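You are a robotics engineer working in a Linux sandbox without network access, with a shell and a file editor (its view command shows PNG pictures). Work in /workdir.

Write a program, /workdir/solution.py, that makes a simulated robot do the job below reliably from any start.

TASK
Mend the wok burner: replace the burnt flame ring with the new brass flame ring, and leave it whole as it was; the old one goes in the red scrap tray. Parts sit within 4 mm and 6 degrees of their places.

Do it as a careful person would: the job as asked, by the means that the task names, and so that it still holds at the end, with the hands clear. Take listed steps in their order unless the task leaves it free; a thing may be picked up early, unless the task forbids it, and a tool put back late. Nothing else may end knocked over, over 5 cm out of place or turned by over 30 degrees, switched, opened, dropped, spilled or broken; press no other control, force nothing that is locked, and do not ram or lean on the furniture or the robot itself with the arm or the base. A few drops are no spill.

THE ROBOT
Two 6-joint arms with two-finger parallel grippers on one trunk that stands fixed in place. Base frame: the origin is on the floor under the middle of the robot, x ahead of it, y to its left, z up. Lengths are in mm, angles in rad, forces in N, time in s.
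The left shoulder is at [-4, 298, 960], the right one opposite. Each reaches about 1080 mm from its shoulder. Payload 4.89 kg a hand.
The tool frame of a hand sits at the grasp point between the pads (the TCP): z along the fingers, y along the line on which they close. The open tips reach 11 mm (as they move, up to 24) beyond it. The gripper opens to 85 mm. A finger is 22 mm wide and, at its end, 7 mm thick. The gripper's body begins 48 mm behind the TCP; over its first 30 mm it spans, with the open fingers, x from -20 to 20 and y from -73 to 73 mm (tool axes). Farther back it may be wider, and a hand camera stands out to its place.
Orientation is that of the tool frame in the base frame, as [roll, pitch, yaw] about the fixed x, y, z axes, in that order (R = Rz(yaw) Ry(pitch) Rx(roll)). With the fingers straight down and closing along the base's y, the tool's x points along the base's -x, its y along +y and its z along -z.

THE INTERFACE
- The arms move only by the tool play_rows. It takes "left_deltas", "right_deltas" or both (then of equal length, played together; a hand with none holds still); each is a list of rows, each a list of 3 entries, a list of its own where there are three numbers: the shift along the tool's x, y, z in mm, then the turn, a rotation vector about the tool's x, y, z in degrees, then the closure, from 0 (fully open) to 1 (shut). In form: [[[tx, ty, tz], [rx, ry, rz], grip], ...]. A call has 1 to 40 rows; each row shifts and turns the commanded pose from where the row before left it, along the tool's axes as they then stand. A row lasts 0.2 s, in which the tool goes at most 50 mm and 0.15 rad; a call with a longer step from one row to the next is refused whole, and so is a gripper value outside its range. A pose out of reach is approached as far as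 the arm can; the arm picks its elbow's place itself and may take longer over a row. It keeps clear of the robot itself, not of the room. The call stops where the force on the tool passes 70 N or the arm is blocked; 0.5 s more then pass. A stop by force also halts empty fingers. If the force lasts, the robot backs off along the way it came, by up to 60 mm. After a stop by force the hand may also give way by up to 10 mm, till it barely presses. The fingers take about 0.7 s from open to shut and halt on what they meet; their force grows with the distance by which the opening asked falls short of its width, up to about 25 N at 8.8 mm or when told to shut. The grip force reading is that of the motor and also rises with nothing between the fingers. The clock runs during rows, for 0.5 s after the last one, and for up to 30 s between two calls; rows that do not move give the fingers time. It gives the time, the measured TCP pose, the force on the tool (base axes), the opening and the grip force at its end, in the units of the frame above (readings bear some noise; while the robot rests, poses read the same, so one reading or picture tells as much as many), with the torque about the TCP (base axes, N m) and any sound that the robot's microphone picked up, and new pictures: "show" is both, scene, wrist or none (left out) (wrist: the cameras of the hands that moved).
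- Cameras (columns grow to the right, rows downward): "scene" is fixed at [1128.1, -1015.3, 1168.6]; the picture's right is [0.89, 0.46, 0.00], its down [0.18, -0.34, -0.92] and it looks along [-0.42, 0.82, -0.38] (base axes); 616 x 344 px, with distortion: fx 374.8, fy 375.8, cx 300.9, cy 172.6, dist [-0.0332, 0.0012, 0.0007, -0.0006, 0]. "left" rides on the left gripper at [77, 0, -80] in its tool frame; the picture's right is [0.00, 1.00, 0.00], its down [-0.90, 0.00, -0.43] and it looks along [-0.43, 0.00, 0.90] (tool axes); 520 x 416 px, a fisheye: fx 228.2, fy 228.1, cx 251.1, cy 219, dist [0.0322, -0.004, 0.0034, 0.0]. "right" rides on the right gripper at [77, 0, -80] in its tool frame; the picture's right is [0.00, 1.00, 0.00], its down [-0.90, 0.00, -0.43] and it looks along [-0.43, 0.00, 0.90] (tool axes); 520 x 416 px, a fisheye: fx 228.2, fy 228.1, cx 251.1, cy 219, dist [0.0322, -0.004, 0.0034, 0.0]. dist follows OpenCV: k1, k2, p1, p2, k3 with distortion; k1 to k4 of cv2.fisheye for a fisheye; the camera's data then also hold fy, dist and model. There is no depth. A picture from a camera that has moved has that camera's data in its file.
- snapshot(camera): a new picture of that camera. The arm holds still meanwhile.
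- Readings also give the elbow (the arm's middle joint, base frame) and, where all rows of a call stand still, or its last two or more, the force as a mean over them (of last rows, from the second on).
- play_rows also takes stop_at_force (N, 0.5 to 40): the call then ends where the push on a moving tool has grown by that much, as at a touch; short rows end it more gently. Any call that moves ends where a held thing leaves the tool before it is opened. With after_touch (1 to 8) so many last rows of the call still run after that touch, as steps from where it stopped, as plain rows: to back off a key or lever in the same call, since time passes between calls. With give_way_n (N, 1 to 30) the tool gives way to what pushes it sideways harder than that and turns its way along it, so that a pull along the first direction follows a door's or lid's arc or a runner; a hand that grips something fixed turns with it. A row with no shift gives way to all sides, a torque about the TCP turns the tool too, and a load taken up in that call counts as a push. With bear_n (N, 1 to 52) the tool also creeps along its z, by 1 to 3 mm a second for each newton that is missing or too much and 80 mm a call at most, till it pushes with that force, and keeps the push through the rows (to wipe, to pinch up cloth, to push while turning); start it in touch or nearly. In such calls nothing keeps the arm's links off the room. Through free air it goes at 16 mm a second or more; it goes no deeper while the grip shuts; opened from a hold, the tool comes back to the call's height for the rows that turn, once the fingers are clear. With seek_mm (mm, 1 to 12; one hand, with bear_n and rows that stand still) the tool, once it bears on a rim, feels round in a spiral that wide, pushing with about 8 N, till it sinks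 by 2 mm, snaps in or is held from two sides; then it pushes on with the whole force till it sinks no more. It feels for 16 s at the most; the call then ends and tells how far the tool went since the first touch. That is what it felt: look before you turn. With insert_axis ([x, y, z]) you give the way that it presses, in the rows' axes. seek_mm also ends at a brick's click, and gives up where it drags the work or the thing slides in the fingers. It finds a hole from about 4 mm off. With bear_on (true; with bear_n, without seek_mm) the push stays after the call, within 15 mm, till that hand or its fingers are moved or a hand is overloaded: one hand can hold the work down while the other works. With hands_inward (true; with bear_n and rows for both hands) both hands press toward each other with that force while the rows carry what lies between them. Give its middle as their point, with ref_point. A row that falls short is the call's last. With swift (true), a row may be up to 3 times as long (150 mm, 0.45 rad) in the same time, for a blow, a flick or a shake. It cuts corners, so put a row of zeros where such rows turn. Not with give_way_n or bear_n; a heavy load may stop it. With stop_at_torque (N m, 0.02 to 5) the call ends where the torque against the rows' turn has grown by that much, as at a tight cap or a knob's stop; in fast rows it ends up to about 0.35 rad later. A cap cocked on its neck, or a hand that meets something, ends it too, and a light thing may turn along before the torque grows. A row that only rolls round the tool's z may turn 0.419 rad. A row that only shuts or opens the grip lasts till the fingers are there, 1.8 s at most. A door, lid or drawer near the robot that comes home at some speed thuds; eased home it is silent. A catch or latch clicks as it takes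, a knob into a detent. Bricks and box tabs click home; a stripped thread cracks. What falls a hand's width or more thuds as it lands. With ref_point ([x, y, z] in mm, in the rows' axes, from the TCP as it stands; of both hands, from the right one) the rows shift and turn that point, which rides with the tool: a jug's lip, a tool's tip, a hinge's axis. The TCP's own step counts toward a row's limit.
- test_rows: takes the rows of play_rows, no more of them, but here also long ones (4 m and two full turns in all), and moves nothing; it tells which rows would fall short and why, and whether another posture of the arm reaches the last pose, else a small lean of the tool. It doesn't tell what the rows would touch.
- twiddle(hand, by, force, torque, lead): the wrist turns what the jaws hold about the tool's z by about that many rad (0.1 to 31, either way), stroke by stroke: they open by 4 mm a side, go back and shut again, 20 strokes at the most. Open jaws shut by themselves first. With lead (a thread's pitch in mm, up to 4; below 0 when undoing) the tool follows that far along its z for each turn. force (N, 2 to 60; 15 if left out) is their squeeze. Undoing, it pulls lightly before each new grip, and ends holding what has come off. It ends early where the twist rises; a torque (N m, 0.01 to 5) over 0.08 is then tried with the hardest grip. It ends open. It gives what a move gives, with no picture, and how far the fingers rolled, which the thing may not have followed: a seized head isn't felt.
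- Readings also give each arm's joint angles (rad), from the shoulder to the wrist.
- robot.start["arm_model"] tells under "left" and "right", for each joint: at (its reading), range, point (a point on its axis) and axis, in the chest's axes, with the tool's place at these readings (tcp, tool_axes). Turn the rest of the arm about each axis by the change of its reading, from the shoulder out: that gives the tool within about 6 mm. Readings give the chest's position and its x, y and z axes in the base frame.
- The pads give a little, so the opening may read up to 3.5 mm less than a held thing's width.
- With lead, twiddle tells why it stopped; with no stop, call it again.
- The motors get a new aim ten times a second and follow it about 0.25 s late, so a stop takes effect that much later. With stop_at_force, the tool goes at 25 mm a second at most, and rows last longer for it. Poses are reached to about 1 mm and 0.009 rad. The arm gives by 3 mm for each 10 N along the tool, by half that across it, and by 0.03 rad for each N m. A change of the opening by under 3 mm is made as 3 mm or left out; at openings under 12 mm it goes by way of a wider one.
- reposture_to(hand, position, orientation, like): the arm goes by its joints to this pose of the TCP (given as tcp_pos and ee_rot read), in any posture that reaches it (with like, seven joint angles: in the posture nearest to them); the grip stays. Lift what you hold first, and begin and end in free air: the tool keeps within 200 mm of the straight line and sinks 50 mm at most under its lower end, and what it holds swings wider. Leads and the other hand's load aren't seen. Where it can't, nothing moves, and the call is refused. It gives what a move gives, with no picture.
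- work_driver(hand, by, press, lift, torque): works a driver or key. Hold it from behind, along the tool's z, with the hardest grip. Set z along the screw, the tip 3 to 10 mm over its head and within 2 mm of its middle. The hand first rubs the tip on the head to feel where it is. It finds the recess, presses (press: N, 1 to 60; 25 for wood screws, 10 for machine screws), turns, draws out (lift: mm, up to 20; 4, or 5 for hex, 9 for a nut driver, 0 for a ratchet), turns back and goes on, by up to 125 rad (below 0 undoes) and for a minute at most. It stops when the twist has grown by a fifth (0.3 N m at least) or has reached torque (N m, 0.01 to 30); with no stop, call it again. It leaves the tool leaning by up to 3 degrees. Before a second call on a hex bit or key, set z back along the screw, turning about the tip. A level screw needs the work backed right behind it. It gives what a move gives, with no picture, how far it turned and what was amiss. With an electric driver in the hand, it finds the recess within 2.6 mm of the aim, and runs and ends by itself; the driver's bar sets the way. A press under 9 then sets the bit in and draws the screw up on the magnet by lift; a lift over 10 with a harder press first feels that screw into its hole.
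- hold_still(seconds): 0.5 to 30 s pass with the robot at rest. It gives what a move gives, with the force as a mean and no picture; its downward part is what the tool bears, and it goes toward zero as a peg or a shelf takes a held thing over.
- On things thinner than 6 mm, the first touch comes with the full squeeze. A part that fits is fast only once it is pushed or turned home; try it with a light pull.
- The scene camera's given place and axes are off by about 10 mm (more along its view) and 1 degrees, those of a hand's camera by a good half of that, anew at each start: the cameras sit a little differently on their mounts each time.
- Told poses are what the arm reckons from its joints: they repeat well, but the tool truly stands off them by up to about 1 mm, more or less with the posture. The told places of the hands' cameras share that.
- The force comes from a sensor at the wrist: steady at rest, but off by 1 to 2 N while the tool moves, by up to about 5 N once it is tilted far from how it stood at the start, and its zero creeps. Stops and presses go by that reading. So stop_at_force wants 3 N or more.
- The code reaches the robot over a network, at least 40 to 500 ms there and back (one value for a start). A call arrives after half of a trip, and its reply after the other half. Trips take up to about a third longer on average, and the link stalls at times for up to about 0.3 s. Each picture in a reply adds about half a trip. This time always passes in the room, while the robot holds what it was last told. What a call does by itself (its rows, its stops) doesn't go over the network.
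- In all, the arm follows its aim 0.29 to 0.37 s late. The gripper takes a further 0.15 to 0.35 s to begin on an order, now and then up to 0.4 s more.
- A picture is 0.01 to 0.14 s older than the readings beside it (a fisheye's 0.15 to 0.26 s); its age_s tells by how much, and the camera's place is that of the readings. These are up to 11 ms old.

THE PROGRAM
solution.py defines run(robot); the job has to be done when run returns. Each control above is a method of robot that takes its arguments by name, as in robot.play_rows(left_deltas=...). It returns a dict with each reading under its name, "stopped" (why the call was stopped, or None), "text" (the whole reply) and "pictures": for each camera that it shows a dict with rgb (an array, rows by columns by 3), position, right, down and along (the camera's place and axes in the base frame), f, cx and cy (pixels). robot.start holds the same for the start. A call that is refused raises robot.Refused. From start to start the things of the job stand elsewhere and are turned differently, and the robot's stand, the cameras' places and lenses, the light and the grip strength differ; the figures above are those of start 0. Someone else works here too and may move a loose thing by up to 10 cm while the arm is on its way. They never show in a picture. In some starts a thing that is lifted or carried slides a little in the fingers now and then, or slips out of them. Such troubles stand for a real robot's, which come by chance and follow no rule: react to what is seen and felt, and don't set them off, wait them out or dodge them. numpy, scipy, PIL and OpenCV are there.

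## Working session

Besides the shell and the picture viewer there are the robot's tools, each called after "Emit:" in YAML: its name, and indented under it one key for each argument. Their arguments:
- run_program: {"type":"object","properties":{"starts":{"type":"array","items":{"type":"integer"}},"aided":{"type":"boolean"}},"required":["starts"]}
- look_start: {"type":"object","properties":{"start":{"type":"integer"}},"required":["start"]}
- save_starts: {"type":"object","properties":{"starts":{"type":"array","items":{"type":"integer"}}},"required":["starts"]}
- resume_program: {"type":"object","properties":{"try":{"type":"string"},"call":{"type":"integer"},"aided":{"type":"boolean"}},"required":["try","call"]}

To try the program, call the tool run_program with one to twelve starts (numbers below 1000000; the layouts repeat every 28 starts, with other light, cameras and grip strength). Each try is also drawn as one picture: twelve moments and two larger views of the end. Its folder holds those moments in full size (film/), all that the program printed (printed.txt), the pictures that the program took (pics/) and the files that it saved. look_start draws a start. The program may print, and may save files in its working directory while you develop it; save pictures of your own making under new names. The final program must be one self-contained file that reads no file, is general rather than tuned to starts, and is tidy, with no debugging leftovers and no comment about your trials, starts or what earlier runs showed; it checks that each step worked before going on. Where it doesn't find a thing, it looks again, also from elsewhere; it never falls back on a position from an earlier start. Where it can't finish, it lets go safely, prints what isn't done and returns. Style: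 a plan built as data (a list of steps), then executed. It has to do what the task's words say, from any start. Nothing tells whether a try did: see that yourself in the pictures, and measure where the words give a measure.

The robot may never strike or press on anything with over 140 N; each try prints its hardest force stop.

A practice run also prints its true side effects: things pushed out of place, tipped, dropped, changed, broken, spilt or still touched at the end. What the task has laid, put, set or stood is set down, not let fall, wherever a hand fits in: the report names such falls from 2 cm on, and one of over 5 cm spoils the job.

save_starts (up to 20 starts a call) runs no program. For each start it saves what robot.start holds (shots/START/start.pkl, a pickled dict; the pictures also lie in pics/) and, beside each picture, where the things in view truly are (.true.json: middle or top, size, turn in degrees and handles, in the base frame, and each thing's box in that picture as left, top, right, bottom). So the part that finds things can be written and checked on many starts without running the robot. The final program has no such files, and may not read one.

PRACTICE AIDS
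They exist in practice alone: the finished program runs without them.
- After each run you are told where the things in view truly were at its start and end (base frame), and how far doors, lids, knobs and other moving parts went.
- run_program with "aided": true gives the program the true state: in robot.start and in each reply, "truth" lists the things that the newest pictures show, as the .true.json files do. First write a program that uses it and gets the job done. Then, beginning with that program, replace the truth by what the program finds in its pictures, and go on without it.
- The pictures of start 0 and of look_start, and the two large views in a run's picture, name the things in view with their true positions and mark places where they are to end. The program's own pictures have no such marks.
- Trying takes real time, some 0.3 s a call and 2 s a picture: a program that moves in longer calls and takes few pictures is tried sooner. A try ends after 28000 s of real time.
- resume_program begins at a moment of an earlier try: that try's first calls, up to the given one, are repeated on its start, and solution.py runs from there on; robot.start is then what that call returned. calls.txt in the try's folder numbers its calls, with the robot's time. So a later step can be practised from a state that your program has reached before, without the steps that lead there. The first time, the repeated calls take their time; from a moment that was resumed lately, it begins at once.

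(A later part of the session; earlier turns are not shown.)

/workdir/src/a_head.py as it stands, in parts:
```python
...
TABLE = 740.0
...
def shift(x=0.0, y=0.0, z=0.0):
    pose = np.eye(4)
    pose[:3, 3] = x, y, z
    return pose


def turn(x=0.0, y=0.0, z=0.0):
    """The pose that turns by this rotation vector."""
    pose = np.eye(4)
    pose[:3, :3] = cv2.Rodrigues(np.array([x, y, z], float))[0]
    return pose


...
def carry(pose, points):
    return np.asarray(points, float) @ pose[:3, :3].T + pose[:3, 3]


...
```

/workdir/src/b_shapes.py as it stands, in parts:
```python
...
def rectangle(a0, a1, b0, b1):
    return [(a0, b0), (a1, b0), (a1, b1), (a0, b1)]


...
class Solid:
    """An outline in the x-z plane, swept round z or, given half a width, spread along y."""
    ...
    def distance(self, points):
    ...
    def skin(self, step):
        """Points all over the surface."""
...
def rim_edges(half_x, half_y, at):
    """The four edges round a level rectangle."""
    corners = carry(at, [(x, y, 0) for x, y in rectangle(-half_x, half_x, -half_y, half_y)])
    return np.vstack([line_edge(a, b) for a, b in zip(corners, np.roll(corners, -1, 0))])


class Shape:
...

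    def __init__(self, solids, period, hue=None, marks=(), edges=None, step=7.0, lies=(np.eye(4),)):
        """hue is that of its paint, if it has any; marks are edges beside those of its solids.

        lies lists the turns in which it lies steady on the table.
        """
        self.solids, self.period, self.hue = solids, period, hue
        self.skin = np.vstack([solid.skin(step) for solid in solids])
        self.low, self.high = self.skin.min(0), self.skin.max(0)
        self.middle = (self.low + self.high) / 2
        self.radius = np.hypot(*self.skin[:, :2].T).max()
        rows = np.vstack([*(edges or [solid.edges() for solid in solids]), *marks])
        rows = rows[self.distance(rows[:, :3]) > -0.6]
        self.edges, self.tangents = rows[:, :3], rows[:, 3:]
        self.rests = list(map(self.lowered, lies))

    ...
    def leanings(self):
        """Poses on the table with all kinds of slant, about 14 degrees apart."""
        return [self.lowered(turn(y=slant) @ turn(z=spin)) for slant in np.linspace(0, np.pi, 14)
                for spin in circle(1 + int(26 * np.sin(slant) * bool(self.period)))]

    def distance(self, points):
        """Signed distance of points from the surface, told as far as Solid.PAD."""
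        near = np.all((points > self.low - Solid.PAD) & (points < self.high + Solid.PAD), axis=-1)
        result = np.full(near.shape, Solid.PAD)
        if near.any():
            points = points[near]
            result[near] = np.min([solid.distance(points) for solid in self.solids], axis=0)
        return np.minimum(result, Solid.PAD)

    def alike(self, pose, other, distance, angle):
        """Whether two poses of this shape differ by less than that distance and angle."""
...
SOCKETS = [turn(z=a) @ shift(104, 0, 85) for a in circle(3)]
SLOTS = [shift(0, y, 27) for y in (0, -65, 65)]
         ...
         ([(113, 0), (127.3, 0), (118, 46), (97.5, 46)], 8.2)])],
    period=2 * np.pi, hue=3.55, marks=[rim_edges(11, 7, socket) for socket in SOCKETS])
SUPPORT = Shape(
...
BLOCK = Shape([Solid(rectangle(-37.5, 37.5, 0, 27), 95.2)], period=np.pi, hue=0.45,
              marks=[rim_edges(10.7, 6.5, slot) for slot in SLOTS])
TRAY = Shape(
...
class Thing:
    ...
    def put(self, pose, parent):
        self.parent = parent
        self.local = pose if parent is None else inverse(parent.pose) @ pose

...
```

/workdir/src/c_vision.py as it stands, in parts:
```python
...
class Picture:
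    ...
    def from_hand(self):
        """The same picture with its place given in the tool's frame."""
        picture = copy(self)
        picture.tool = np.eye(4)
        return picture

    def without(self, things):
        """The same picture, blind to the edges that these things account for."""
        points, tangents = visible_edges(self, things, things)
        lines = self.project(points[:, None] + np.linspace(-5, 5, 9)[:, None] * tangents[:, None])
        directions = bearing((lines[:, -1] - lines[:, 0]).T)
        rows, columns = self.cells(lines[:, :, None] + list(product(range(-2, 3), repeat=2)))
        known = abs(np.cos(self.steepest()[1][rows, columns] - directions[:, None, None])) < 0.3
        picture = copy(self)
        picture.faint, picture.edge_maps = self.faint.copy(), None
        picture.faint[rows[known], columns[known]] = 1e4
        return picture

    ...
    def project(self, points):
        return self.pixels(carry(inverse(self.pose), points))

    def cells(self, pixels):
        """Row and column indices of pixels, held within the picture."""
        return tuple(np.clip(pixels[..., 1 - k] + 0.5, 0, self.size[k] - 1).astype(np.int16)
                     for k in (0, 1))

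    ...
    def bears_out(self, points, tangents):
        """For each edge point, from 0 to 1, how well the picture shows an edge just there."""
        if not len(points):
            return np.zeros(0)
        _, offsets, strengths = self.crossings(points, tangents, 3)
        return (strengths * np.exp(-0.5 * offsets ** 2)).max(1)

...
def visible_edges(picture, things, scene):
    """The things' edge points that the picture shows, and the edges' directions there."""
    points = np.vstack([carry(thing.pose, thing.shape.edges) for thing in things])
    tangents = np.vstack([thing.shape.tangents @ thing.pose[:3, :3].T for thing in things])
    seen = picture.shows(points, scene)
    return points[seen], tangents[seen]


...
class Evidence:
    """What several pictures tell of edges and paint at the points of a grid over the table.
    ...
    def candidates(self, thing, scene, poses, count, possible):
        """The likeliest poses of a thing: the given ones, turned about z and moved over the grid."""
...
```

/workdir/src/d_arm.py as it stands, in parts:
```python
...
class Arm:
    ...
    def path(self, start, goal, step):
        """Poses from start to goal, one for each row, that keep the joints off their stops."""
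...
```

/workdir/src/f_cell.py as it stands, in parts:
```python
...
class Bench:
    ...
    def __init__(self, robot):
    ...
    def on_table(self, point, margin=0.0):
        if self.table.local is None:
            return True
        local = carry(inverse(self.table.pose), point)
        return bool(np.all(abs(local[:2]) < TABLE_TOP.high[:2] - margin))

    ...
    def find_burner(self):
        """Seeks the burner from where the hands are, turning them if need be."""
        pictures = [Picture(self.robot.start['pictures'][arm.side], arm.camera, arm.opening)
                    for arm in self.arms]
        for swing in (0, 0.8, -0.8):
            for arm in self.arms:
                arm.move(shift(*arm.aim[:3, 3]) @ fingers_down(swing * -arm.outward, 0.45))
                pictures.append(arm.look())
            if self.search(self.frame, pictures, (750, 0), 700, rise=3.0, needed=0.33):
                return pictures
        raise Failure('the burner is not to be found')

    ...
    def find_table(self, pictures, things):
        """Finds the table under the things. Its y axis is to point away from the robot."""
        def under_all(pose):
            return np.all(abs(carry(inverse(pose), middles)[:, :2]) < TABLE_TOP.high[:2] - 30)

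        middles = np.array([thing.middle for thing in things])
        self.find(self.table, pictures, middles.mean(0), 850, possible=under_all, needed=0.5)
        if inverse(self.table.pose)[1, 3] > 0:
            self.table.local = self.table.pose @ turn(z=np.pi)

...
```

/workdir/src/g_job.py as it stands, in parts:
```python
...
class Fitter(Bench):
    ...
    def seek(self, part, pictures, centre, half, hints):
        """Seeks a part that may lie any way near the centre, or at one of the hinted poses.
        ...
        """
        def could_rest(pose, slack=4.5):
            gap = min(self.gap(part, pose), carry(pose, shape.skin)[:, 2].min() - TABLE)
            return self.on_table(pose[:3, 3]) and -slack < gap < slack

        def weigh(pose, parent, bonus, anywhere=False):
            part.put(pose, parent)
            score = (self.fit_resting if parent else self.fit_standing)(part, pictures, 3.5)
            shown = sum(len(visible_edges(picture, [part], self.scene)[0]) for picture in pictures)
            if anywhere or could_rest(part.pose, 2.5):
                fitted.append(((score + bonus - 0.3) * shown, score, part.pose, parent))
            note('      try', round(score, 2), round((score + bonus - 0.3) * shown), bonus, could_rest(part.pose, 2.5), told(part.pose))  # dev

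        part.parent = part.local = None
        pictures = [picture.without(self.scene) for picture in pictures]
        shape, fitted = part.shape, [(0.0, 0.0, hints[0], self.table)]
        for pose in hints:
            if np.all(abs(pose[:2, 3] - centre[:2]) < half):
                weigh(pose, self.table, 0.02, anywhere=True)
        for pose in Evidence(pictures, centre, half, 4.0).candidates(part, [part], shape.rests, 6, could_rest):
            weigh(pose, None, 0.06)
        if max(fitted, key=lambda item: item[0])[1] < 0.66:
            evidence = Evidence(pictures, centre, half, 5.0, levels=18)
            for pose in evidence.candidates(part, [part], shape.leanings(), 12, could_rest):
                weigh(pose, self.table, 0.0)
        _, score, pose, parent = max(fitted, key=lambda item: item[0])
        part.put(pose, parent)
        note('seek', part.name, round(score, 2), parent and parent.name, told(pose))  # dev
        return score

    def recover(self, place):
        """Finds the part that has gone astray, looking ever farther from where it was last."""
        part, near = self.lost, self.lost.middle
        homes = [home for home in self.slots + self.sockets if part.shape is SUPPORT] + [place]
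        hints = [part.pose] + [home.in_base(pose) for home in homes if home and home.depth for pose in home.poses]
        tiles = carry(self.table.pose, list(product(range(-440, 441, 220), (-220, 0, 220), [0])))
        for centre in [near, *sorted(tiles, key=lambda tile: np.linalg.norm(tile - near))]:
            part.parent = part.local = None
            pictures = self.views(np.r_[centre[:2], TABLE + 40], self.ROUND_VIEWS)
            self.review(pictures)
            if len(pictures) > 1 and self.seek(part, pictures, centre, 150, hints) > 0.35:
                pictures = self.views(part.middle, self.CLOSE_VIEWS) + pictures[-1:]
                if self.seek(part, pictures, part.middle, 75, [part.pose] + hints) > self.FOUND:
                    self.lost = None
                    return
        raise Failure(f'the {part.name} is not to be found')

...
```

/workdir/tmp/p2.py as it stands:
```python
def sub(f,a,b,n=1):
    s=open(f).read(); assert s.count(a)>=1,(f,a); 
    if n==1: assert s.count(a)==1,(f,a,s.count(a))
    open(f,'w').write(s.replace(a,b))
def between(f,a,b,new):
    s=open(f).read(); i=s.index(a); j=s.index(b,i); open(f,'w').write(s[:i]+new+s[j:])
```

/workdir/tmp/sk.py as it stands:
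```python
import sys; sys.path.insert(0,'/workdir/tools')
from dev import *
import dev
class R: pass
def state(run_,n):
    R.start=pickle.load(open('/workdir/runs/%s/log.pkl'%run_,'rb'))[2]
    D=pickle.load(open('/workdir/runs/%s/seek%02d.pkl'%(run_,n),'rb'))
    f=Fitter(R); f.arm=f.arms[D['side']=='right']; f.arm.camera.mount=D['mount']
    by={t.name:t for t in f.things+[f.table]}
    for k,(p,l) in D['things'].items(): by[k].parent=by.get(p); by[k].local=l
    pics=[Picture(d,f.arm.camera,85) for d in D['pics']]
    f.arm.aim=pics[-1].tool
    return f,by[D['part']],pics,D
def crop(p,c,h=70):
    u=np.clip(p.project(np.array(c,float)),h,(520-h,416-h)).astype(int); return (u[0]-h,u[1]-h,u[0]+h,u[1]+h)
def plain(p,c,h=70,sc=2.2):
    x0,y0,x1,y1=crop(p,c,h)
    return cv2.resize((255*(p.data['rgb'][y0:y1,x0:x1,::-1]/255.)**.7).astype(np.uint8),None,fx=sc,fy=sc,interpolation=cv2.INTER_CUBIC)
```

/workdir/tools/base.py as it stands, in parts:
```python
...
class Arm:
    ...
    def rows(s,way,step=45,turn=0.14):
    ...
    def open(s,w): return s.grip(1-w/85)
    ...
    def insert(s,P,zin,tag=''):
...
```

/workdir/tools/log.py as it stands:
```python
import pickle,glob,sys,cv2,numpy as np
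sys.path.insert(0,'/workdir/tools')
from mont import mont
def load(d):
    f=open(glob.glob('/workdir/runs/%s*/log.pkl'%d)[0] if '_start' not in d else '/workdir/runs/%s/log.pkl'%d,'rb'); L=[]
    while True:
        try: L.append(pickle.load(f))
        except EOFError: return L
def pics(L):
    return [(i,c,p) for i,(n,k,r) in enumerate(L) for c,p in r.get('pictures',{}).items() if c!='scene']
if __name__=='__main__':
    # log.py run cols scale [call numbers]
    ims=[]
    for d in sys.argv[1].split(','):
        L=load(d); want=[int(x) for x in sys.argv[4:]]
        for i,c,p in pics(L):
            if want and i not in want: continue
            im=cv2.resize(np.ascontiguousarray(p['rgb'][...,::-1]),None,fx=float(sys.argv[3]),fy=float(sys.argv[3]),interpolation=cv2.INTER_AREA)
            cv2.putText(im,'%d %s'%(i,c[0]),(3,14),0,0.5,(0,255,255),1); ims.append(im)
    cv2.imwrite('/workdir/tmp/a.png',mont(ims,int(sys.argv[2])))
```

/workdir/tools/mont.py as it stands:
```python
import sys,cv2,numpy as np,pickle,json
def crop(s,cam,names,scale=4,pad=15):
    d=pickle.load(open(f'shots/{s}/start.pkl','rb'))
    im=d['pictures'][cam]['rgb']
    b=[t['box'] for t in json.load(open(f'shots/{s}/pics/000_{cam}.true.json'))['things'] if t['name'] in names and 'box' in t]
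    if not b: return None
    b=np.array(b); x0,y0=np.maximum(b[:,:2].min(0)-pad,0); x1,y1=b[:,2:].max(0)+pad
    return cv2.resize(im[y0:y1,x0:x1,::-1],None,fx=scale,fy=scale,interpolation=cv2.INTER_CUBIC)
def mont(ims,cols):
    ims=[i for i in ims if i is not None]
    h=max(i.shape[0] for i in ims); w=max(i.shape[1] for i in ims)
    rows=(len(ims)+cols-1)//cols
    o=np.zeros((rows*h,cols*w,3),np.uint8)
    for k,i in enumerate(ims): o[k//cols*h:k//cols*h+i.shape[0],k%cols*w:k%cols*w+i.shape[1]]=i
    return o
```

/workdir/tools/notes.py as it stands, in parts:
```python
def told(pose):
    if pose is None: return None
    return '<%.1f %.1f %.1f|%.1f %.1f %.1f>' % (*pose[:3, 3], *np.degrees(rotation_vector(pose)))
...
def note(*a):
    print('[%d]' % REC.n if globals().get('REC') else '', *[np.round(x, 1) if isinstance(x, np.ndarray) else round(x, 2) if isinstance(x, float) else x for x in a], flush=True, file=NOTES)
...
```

```bash
cd /workdir && python - <<'E'
exec(open('/workdir/tmp/p2.py').read())
sub('src/f_cell.py',"possible=under_all, needed=0.5)","possible=under_all)")
sub('src/f_cell.py',"needed=0.33","needed=0.3")
f='src/b_shapes.py'
between(f,"    def __init__(self, solids, period, hue=None","        self.low, self.high",'''    def __init__(self, solids, period, hue=None, holes=(), marks=(), edges=None, step=7.0,
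                 lies=(np.eye(4),)):
        """hue is that of its paint, if it has any; marks are edges beside those of its solids.

        lies lists the turns in which it lies steady on the table.
        """
        self.solids, self.holes, self.period, self.hue = solids, holes, period, hue
        self.skin = np.vstack([solid.skin(step) for solid in solids])
        for hole in holes:
            self.skin = self.skin[hole.distance(self.skin) > 0]
''')
sub(f,'''            result[near] = np.min([solid.distance(points) for solid in self.solids], axis=0)
''','''            whole = np.min([solid.distance(points) for solid in self.solids], axis=0)
            result[near] = np.max([whole, *(-hole.distance(points) for hole in self.holes)], axis=0)
''')
sub(f,"    period=2 * np.pi, hue=3.55, marks=[rim_edges(11, 7, socket) for socket in SOCKETS])","""    period=2 * np.pi, hue=3.55, marks=[rim_edges(11, 7, socket) for socket in SOCKETS],
    holes=[Solid(rectangle(-11, 11, -22, 10), 7, socket) for socket in SOCKETS])""")
sub(f,"              marks=[rim_edges(10.7, 6.5, slot) for slot in SLOTS])","""              marks=[rim_edges(10.7, 6.5, slot) for slot in SLOTS],
              holes=[Solid(rectangle(-10.7, 10.7, -22, 10), 6.5, slot) for slot in SLOTS])""")
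f='src/c_vision.py'
sub(f,'''    def without(self, things):
        """The same picture, blind to the edges that these things account for."""
''','''    def without(self, things, printed):
        """The same picture, blind to the things' edges and to all of the printed ones among them."""
''')
sub(f,'''        picture = copy(self)
        picture.faint, picture.edge_maps = self.faint.copy(), None
        picture.faint[rows[known], columns[known]] = 1e4
        return picture
''','''        blind = np.zeros(self.size, np.uint8)
        for thing in set(printed) & set(things):
            blind[self.cells(self.project(carry(thing.pose, thing.shape.skin)))] = 1
        blind = cv2.morphologyEx(blind, cv2.MORPH_CLOSE, np.ones((21, 21)))
        blind[rows[known], columns[known]] = 1
        picture = copy(self)
        picture.faint, picture.edge_maps = self.faint + np.float32(1e4) * blind, None
        return picture
''')
f='src/g_job.py'
between(f,"        def could_rest(pose","    def recover(",'''        def could_rest(pose, slack=4.5):
            gap = min(self.gap(part, pose), carry(pose, shape.skin)[:, 2].min() - TABLE)
            return self.on_table(pose[:3, 3]) and abs(gap) < slack

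        def weigh(pose, parent, bonus=0.0):
            part.put(pose, parent)
            (self.fit_resting if parent else self.fit_standing)(part, bare, 3.5)
            own = missing = 0
            for picture, rest in zip(pictures, bare):
                edges = visible_edges(picture, [part], self.scene)
                own += rest.bears_out(*edges).sum()
                missing += (1 - picture.bears_out(*edges)).sum()
            if could_rest(part.pose, 3.0):
                fitted.append((own - (0.3 - bonus) * (own + missing), own / (own + missing + 20), part.pose, parent))
            note('      try', round(own - (0.3 - bonus) * (own + missing)), round(own / (own + missing + 20), 2), bonus, could_rest(part.pose, 3.0), told(part.pose))  # dev

        part.parent = part.local = None
        bare = [picture.without(self.scene, [self.leaflet]) for picture in pictures]
        shape, fitted = part.shape, [(0.0, 0.0, hints[0], self.table)]
        for pose in hints:
            if np.all(abs(pose[:2, 3] - centre[:2]) < half):
                weigh(pose, self.table, 0.02)
        for pose in Evidence(bare, centre, half, 4.0).candidates(part, [part], shape.rests, 6, could_rest):
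            weigh(pose, None, 0.05)
        if max(fitted, key=lambda item: item[0])[1] < 0.62:
            evidence = Evidence(bare, centre, half, 5.0, levels=18)
            for pose in evidence.candidates(part, [part], shape.leanings(), 18, could_rest):
                weigh(pose, self.table)
        self.fitted = fitted  # dev
        merit, score, pose, parent = max(fitted, key=lambda item: item[0])
        part.put(pose, parent)
        note('seek', part.name, round(merit), round(score, 2), parent and parent.name, told(pose))  # dev
        return score

''')
E
cat > tmp/rb.py <<'E'
exec(open('/workdir/tmp/sk.py').read())
cases=[c for fn in sys.argv[2:] for c in pickle.load(open(fn,'rb'))]
k=int(sys.argv[1]); dev.note=lambda *a:None
LEAF={'020_start25':(973.5,-153,47),'020_start27':(1068.9,-199.8,52.7)}
for r,n,T,inside in cases[k::2]:
    f,part,pics,D=state(r,n); shape=part.shape
    if len(pics)<3: continue
    if r in LEAF: f.leaflet.local=shift(*LEAF[r][:2],TABLE)@turn(z=np.radians(LEAF[r][2]))
    if r=='020_start26': f.table.local=shift(949.6,-143,740)@turn(z=np.radians(45))
    t=time.time(); f.seek(part,pics,D['centre'],D['half'],[h for h in D['hints']])
    ok=lambda c: T is not None and shape.alike(c,T,3,0.15)
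    tr=[(round(m),round(s,2)) for m,s,p,_ in f.fitted if ok(p)]; fa=[(round(m),round(s,2)) for m,s,p,_ in f.fitted if not ok(p)]
    print(r[4:],n,'in' if inside else '--','true',max(tr,default=None),'false',max(fa),'%.0fs'%(time.time()-t),'' if not inside or max(tr,default=(0,))>max(fa) else 'MISS',flush=True)
E
export OMP_NUM_THREADS=1 OPENBLAS_NUM_THREADS=1; (python tmp/rb.py 0 tmp/cases20.pkl > tmp/o0 & python tmp/rb.py 1 tmp/cases20.pkl > tmp/o1; wait); cat tmp/o0 tmp/o1 | sort -k1,1 -k2,2n
```

```text
start20 1 in true (58, 0.42) false (0, 0.0) 10s 
start20 2 in true (95, 0.45) false (7, 0.3) 8s 
start20 3 in true (71, 0.44) false (12, 0.26) 10s 
start20 4 in true (104, 0.47) false (4, 0.3) 8s 
start22 1 in true (49, 0.47) false (28, 0.37) 3s 
start22 2 in true (61, 0.48) false (10, 0.31) 3s 
start22 3 in true (30, 0.4) false (11, 0.32) 3s 
start22 4 -- true None false (0, 0.0) 4s 
start22 5 in true (51, 0.52) false (34, 0.39) 3s 
start22 6 in true (60, 0.49) false (16, 0.33) 4s 
start22 7 -- true None false (0, 0.0) 3s 
start22 8 -- true None false (0, 0.0) 2s 
start22 9 -- true None false (4, 0.29) 3s 
start22 10 -- true None false (0, 0.0) 2s 
start24 1 in true (160, 0.57) false (40, 0.32) 10s 
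start24 2 in true (192, 0.59) false (56, 0.39) 8s 
start24 3 in true (170, 0.63) false (24, 0.34) 10s 
start24 4 in true (243, 0.68) false (-68, 0.11) 2s 
start24 5 in true (94, 0.54) false (4, 0.3) 9s 
start24 6 in true (98, 0.54) false (14, 0.32) 9s 
start24 7 -- true None false (0, 0.0) 9s 
start24 8 -- true None false (20, 0.33) 8s 
start24 9 -- true None false (0, 0.0) 9s 
start24 10 -- true None false (0, 0.0) 8s 
start24 11 -- true None false (0, 0.0) 9s 
start24 12 -- true None false (0, 0.0) 7s 
start24 13 -- true None false (35, 0.36) 8s 
start24 14 -- true None false (0, 0.0) 8s 
start24 15 -- true None false (0, 0.0) 9s 
start24 16 -- true None false (10, 0.31) 9s 
start24 17 -- true None false (0, 0.0) 9s 
start24 18 -- true None false (0, 0.0) 9s 
start24 19 -- true None false (43, 0.39) 9s 
start25 1 in true (62, 0.5) false (12, 0.32) 10s 
start25 2 -- true None false (0, 0.0) 8s 
start25 3 in true (48, 0.45) false (0, 0.0) 9s 
start25 4 in true (82, 0.5) false (-18, 0.02) 8s 
start25 5 in true (95, 0.52) false (1, 0.07) 10s 
start25 6 in true (209, 0.63) false (-17, 0.02) 2s 
start26 1 -- true None false (0, 0.0) 11s 
start26 2 -- true None false (0, 0.0) 10s 
start26 3 in true (207, 0.66) false (25, 0.29) 2s 
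start26 4 in true (270, 0.68) false (-10, 0.23) 2s 
start26 5 in true (174, 0.61) false (83, 0.42) 11s 
start26 6 in true (213, 0.61) false (80, 0.38) 8s 
start26 7 in true (156, 0.6) false (44, 0.38) 10s 
start26 8 in true (198, 0.58) false (67, 0.39) 8s 
start27 1 -- true (90, 0.46) false (14, 0.32) 10s 
start27 2 in true (176, 0.61) false (45, 0.38) 10s 
start27 3 in true (231, 0.62) false (-12, 0.22) 2s 
```

```bash
cd /workdir && grep -v " try " runs/020_start24/notes.txt | sed -n '/^\[69\] route/,/^\[149\]/p' | cut -c1-150; echo; grep -v " try " runs/020_start26/notes.txt | sed -n '/^\[61\] route/,/^\[102\] ==/p' | cut -c1-150;  grep -v " try " runs/020_start26/notes.txt | sed -n '/^\[132\] route/,/^\[157\] ==/p' | cut -c1-150; python - <<'E'
import sys; sys.path.insert(0,'/workdir/tools')
import log
L=log.load('020_start24')
for i in range(70,148):
    n,k,r=L[i]
    if n=='snapshot': print(i,[(t['centre'],t['yaw'],t['tilt']) for t in r['truth'] if 'support' in t['name'] and t['centre'][0]<640 and t['centre'][1]>-140], r['right_tcp_pos'])
E
python tools/log.py 020_start24 3 0.9 71 80 84 92 96 108
```

```text
[69] route in the slotted block [-1.6  1.   0.8  4. ] <0.0 65.0 27.0|0.0 0.0 0.0>
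[74] confirm pan support 2 0.59 <-0.6 -0.1 -0.0|-0.0 -0.2 0.0>
[74] take pan support 2 [-1.6  1.   0.8  4. ] 2.88
[78] grip 72.0 [-0.2  0.8 -0.1] <0.2 -1.1 1.0|-0.3 0.4 0.1>
[83] held pan support 2 1 40.0 0.6 <6.1 3.2 3.7|2.2 -1.7 -0.4>
[87] held pan support 2 2 35.9 0.57 <6.0 3.2 4.1|2.4 -2.1 -0.5>
[87] track slotted block 0.87 <-0.0 -0.2 -0.1|-0.0 0.0 -0.1>
[90]    steer [ 0.4 -0.4 -0. ]
[91]    steer [ 0.1  0.8 -0. ]
[93] lower (0, 0) 7.1 F [0.6 0.7 1.7] at [0.5 0.2 7.4]
[94] lower (0, 0) -5.0 F [-1.4  0.8  1.7] at [ 1.   0.5 -3.5]
[97] held pan support 2 1 11.6 0.41 <1.5 1.5 -2.0|-0.4 5.5 -0.2>
[101] held pan support 2 2 30.1 0.55 <2.1 3.0 1.6|7.8 -3.6 -1.4>
[101] track slotted block 0.85 <0.4 -0.6 -0.1|-0.0 -0.0 0.1>
[104]    steer [ 0.5  0.1 -0. ]
[105] lower (0, 0.9) -2.3 F [ 0.5 -0.2 -0.6] at [-1.5  1.6 -1.9]
[108] track slotted block 0.61 <0.7 0.0 0.0|-0.0 -0.0 0.5>
[108] confirm pan support 2 0.18 <-2.4 -0.6 0.5|-0.0 1.7 0.5>
[108] MISHAP the pan support 2 is not where it should be
[117] search scrap tray [0.41, 0.45, 0.26, 0.34] <934.0 -555.4 740.1|0.0 0.0 -107.6>
[117] seek pan support 2 0.62 table <596.4 -103.5 772.8|-82.6 -41.9 42.2>
[117]    found [ 572.8 -110.3  772.9] 90 truth [([616.0, -148.0, 782.0], 0), ([573.0, -109.0, 773.0], 90)]
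[125] seek pan support 2 0.67 table <596.2 -103.3 772.6|-81.3 -42.9 41.4>
[125]    found [ 572.6 -110.2  772.3] 89 truth [([616.0, -148.0, 782.0], 0), ([573.0, -109.0, 773.0], 90)]
[125] route in the slotted block [-1.6 -1.   0.8  4. ] <0.0 65.0 27.0|0.0 0.0 0.0>
[127] confirm pan support 2 0.77 <0.2 -0.0 -0.4|-0.1 -0.5 1.2>
[127] take pan support 2 [-1.6 -1.   0.8  4. ] -0.63
[131] grip 72.0 [-0.5 -0.5 -0.1] <0.2 0.3 -0.1|-0.2 -0.2 -0.0>
[136] held pan support 2 1 78.7 0.81 <-0.3 -0.2 0.1|1.1 -0.4 0.4>
[140] held pan support 2 2 72.8 0.77 <-0.4 -0.1 0.2|1.0 -0.5 0.3>
[140] track slotted block 0.85 <0.6 -0.7 -0.2|-0.0 0.0 0.1>
[143]    steer [-0.2 -0.2 -0. ]
[144] lower (0, 0) -0.5 F [0.1 1.1 2.1] at [-0.2 -0.7 -0.1]
[147] track slotted block 0.83 <-0.1 0.2 0.1|-0.0 -0.0 0.1>
[147] confirm pan support 2 0.73 <-0.2 -0.4 -0.5|-0.2 0.0 -0.3>
[147] route in the slotted block [3.1 0. ] <0.0 -65.0 27.0|0.0 0.0 0.0>
[151] track slotted block 0.9 <-0.7 -0.0 -0.2|0.1 0.0 -0.2>
[151] confirm pan support 2 0.74 <0.2 -0.4 0.5|0.0 -0.2 0.3>
[151] take pan support 2 [3.1 0. ] 0.79
[155] grip 12.0 [ 0.5 -0.2  0.1] <-0.2 -0.0 0.2|-0.2 -0.1 0.3>
[160] held pan support 2 1 44.0 0.72 <-0.7 -0.2 4.0|0.1 0.9 0.1>
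[164] held pan support 2 2 42.1 0.7 <-0.7 -0.1 3.8|0.1 0.9 0.1>
[164] track slotted block 0.83 <0.8 0.1 0.5|0.0 -0.0 -0.0>
[167]    steer [-0.6 -0.2 -0. ]
[168]    steer [ 0.3 -0.1 -0. ]
[169] lower (0, 0) -0.3 F [-0.1  0.4  0.1] at [0. 0. 0.]
[172] track slotted block 0.81 <-0.4 0.2 -0.2|-0.0 0.0 0.1>
[172] confirm pan support 2 0.82 <0.4 0.1 0.0|0.3 0.2 0.4>
[172] == put the pan support 3 in the slotted block
[172] route in the slotted block [3.1 0. ] <0.0 65.0 27.0|0.0 0.0 0.0>
[176] track burner frame 0.75 <1.1 -0.6 -0.2|0.0 -0.1 -0.2>
[176] confirm pan support 3 0.62 <0.1 -0.4 0.4|-0.6 0.3 -0.3>
[176] take pan support 3 [3.1 0. ] 1.71
[180] grip 12.0 [-0.3  0.2 -0.2] <-0.3 0.3 0.7|-0.0 0.2 0.2>
[182] 566.7 STOP ['stopped in row 6 (right hand): the held thing left the tool; the commanded pose is now the measured one']
[183] LOST pan support 3 0.0 [ 755.8 -444.2  901.5]
[183] MISHAP the pan support 3 slipped from the fingers
[192] search scrap tray [0.62, 0.41, 0.13, 0.23] <942.4 -570.5 740.1|0.0 -0.0 -14.7>
[192] seek pan support 3 0.0 table <755.8 -444.2 901.5|-0.4 0.3 -102.7>
[192]    found [ 760.2 -425.2  916.6] 0 truth [([770.0, -449.0, 835.0], 47)]
[200] seek pan support 3 0.33 table <654.6 -555.5 760.5|13.3 16.6 133.0>
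[200]    found [ 671.8 -567.5  773.5] 17 truth [([770.0, -449.0, 835.0], 47)]
[208] seek pan support 3 0.31 table <973.0 -227.2 827.1|-33.1 -134.9 62.5>
[208]    found [ 979.8 -246.7  813.8] 125 truth [([770.0, -449.0, 835.0], 47)]
[216] seek pan support 3 0.0 table <755.8 -444.2 901.5|-0.4 0.3 -102.7>
[216]    found [ 760.2 -425.2  916.6] 0 truth [([770.0, -449.0, 835.0], 47)]
[224] seek pan support 3 0.0 table <755.8 -444.2 901.5|-0.4 0.3 -102.7>
[224]    found [ 760.2 -425.2  916.6] 0 truth [([616.0, -148.0, 782.0], 0), ([662.0, -195.0, 782.0], 0)]
[232] seek pan support 3 0.0 table <755.8 -444.2 901.5|-0.4 0.3 -102.7>
[232]    found [ 760.2 -425.2  916.6] 0 truth []
[240] seek pan support 3 0.35 table <856.2 -131.5 761.8|61.7 2.6 -103.5>
[240]    found [ 848.7 -124.5  784.2] 53 truth [([616.0, -148.0, 782.0], 0), ([662.0, -195.0, 782.0], 0)]
[246] seek pan support 3 0.35 None <1161.0 -111.9 760.5|-22.5 -31.9 -67.8>
[246]    found [1152.7  -88.7  761. ] 37 truth []
[254] seek pan support 3 0.0 table <755.8 -444.2 901.5|-0.4 0.3 -102.7>
[254]    found [ 760.2 -425.2  916.6] 0 truth []
[260] seek pan support 3 0.31 table <1279.8 -222.9 785.5|-8.8 16.0 -144.8>
[260]    found [1298.3 -214.3  799.2] 14 truth []
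[268] search scrap tray [0.47, 0.25, 0.49, 0.52] <875.3 -447.1 740.1|-0.0 0.0 20.5>
[268] seek pan support 3 0.0 table <755.8 -444.2 901.5|-0.4 0.3 -102.7>
[268]    found [ 760.2 -425.2  916.6] 0 truth [([616.0, -148.0, 782.0], 0)]
[276] seek pan support 3 0.32 table <1318.7 -665.9 760.9|18.8 -54.7 -126.1>
[276]    found [1325.5 -644.3  770.5] 46 truth []
[284] search scrap tray [0.65, 0.61, 0.53, 0.42] <907.1 -547.2 740.2|0.0 -0.0 75.6>
[284] seek pan support 3 0.0 table <755.8 -444.2 901.5|-0.4 0.3 -102.7>
[284]    found [ 760.2 -425.2  916.6] 0 truth []
[292] seek pan support 3 0.0 table <755.8 -444.2 901.5|-0.4 0.3 -102.7>
[292]    found [ 760.2 -425.2  916.6] 0 truth [([616.0, -148.0, 782.0], 0)]
[300] seek pan support 3 0.4 table <819.2 254.3 761.1|40.7 12.2 -34.4>
[300]    found [803.2 252.9 779.7] 42 truth []
[300] seek pan support 3 0.61 table <819.4 255.0 761.6|42.0 12.2 -35.2>
[300]    found [803.4 253.4 780.2] 43 truth []
[300] FAIL no grasp takes the pan support 3 in the slotted block

[61] route on the table [-1.6  1.   1.6  4. ] <505.5 152.9 745.9|90.0 0.0 0.0>
[63] confirm pan support 1 0.76 <0.0 -0.2 0.7|0.0 -0.1 -0.0>
[63] take pan support 1 [-1.6  1.   1.6  4. ] 0.56
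[67] grip 72.5 [0.8 0.1 0.5] <0.4 0.2 0.2|-0.1 -0.2 0.1>
[72] held pan support 1 1 113.2 0.87 <-0.4 0.0 0.2|0.4 0.8 0.0>
[74] held pan support 1 2 112.8 0.87 <-0.4 0.0 0.2|0.4 0.7 0.1>
[77] lower (0, 0) -0.2 F [-0.5 -0.9  0.2] at [ 0.1  0.  -0.2]
[80] confirm pan support 1 0.75 <0.2 -0.0 -0.6|0.0 -0.3 -0.0>
[80] route in the slotted block [-1.6  1.   0.8  4. ] <0.0 0.0 27.0|0.0 0.0 0.0>
[82] confirm pan support 1 0.69 <-0.8 0.4 -0.3|-0.0 0.7 -0.0>
[82] take pan support 1 [-1.6  1.   0.8  4. ] -1.58
[86] grip 72.2 [-1.4  0.7  0.7] <0.1 -0.4 0.6|0.2 0.0 -0.4>
[91] held pan support 1 1 82.3 0.86 <-0.6 -0.2 1.5|-1.1 0.6 0.5>
[95] held pan support 1 2 79.8 0.85 <-0.6 -0.2 1.6|-0.9 0.5 0.7>
[95] track slotted block 0.74 <-0.1 0.3 0.7|-0.1 -0.0 -0.1>
[98]    steer [ 0.4 -0.1 -0. ]
[99] lower (0, 0) -0.6 F [-0.4  0.3  3.1] at [-0.4  0.6 -0.3]
[102] track slotted block 0.72 <-0.0 1.4 0.2|0.1 0.0 -0.0>
[102] confirm pan support 1 0.67 <-0.3 -0.3 0.1|-0.3 -0.2 0.7>
[102] == put the pan support 2 in the slotted block
[132] route in the slotted block [0. 0.] <0.0 -65.0 27.0|0.0 0.0 0.0>
[136] confirm pan support 2 0.59 <0.4 -0.4 -1.3|-0.4 -0.0 -0.7>
[136] take pan support 2 [0. 0.] 0.24
[140] grip 12.1 [0.8 0.2 0.8] <0.0 -0.2 -0.2|-0.3 -0.1 0.1>
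[145] held pan support 2 1 41.5 0.85 <0.3 -0.1 -0.6|-0.1 -0.3 0.0>
[149] held pan support 2 2 37.6 0.8 <0.4 -0.2 -0.7|-0.1 -0.5 0.1>
[149] track slotted block 0.88 <0.2 -0.0 0.5|0.0 -0.0 -0.0>
[152]    steer [ 0.1  0.7 -0. ]
[153]    steer [-0.4 -0.2 -0. ]
[154] lower (0, 0) -0.8 F [-0.2 -0.1  0.6] at [ 0.   0.2 -0.6]
[157] track slotted block 0.89 <-0.1 -0.0 0.0|-0.0 0.0 -0.0>
[157] confirm pan support 2 0.74 <0.1 -0.8 -0.3|-1.2 -0.3 0.1>
[157] == put the pan support 3 in the slotted blockTraceback (most recent call last):
  File "<stdin>", line 6, in <module>
KeyError: 'right_tcp_pos'
```

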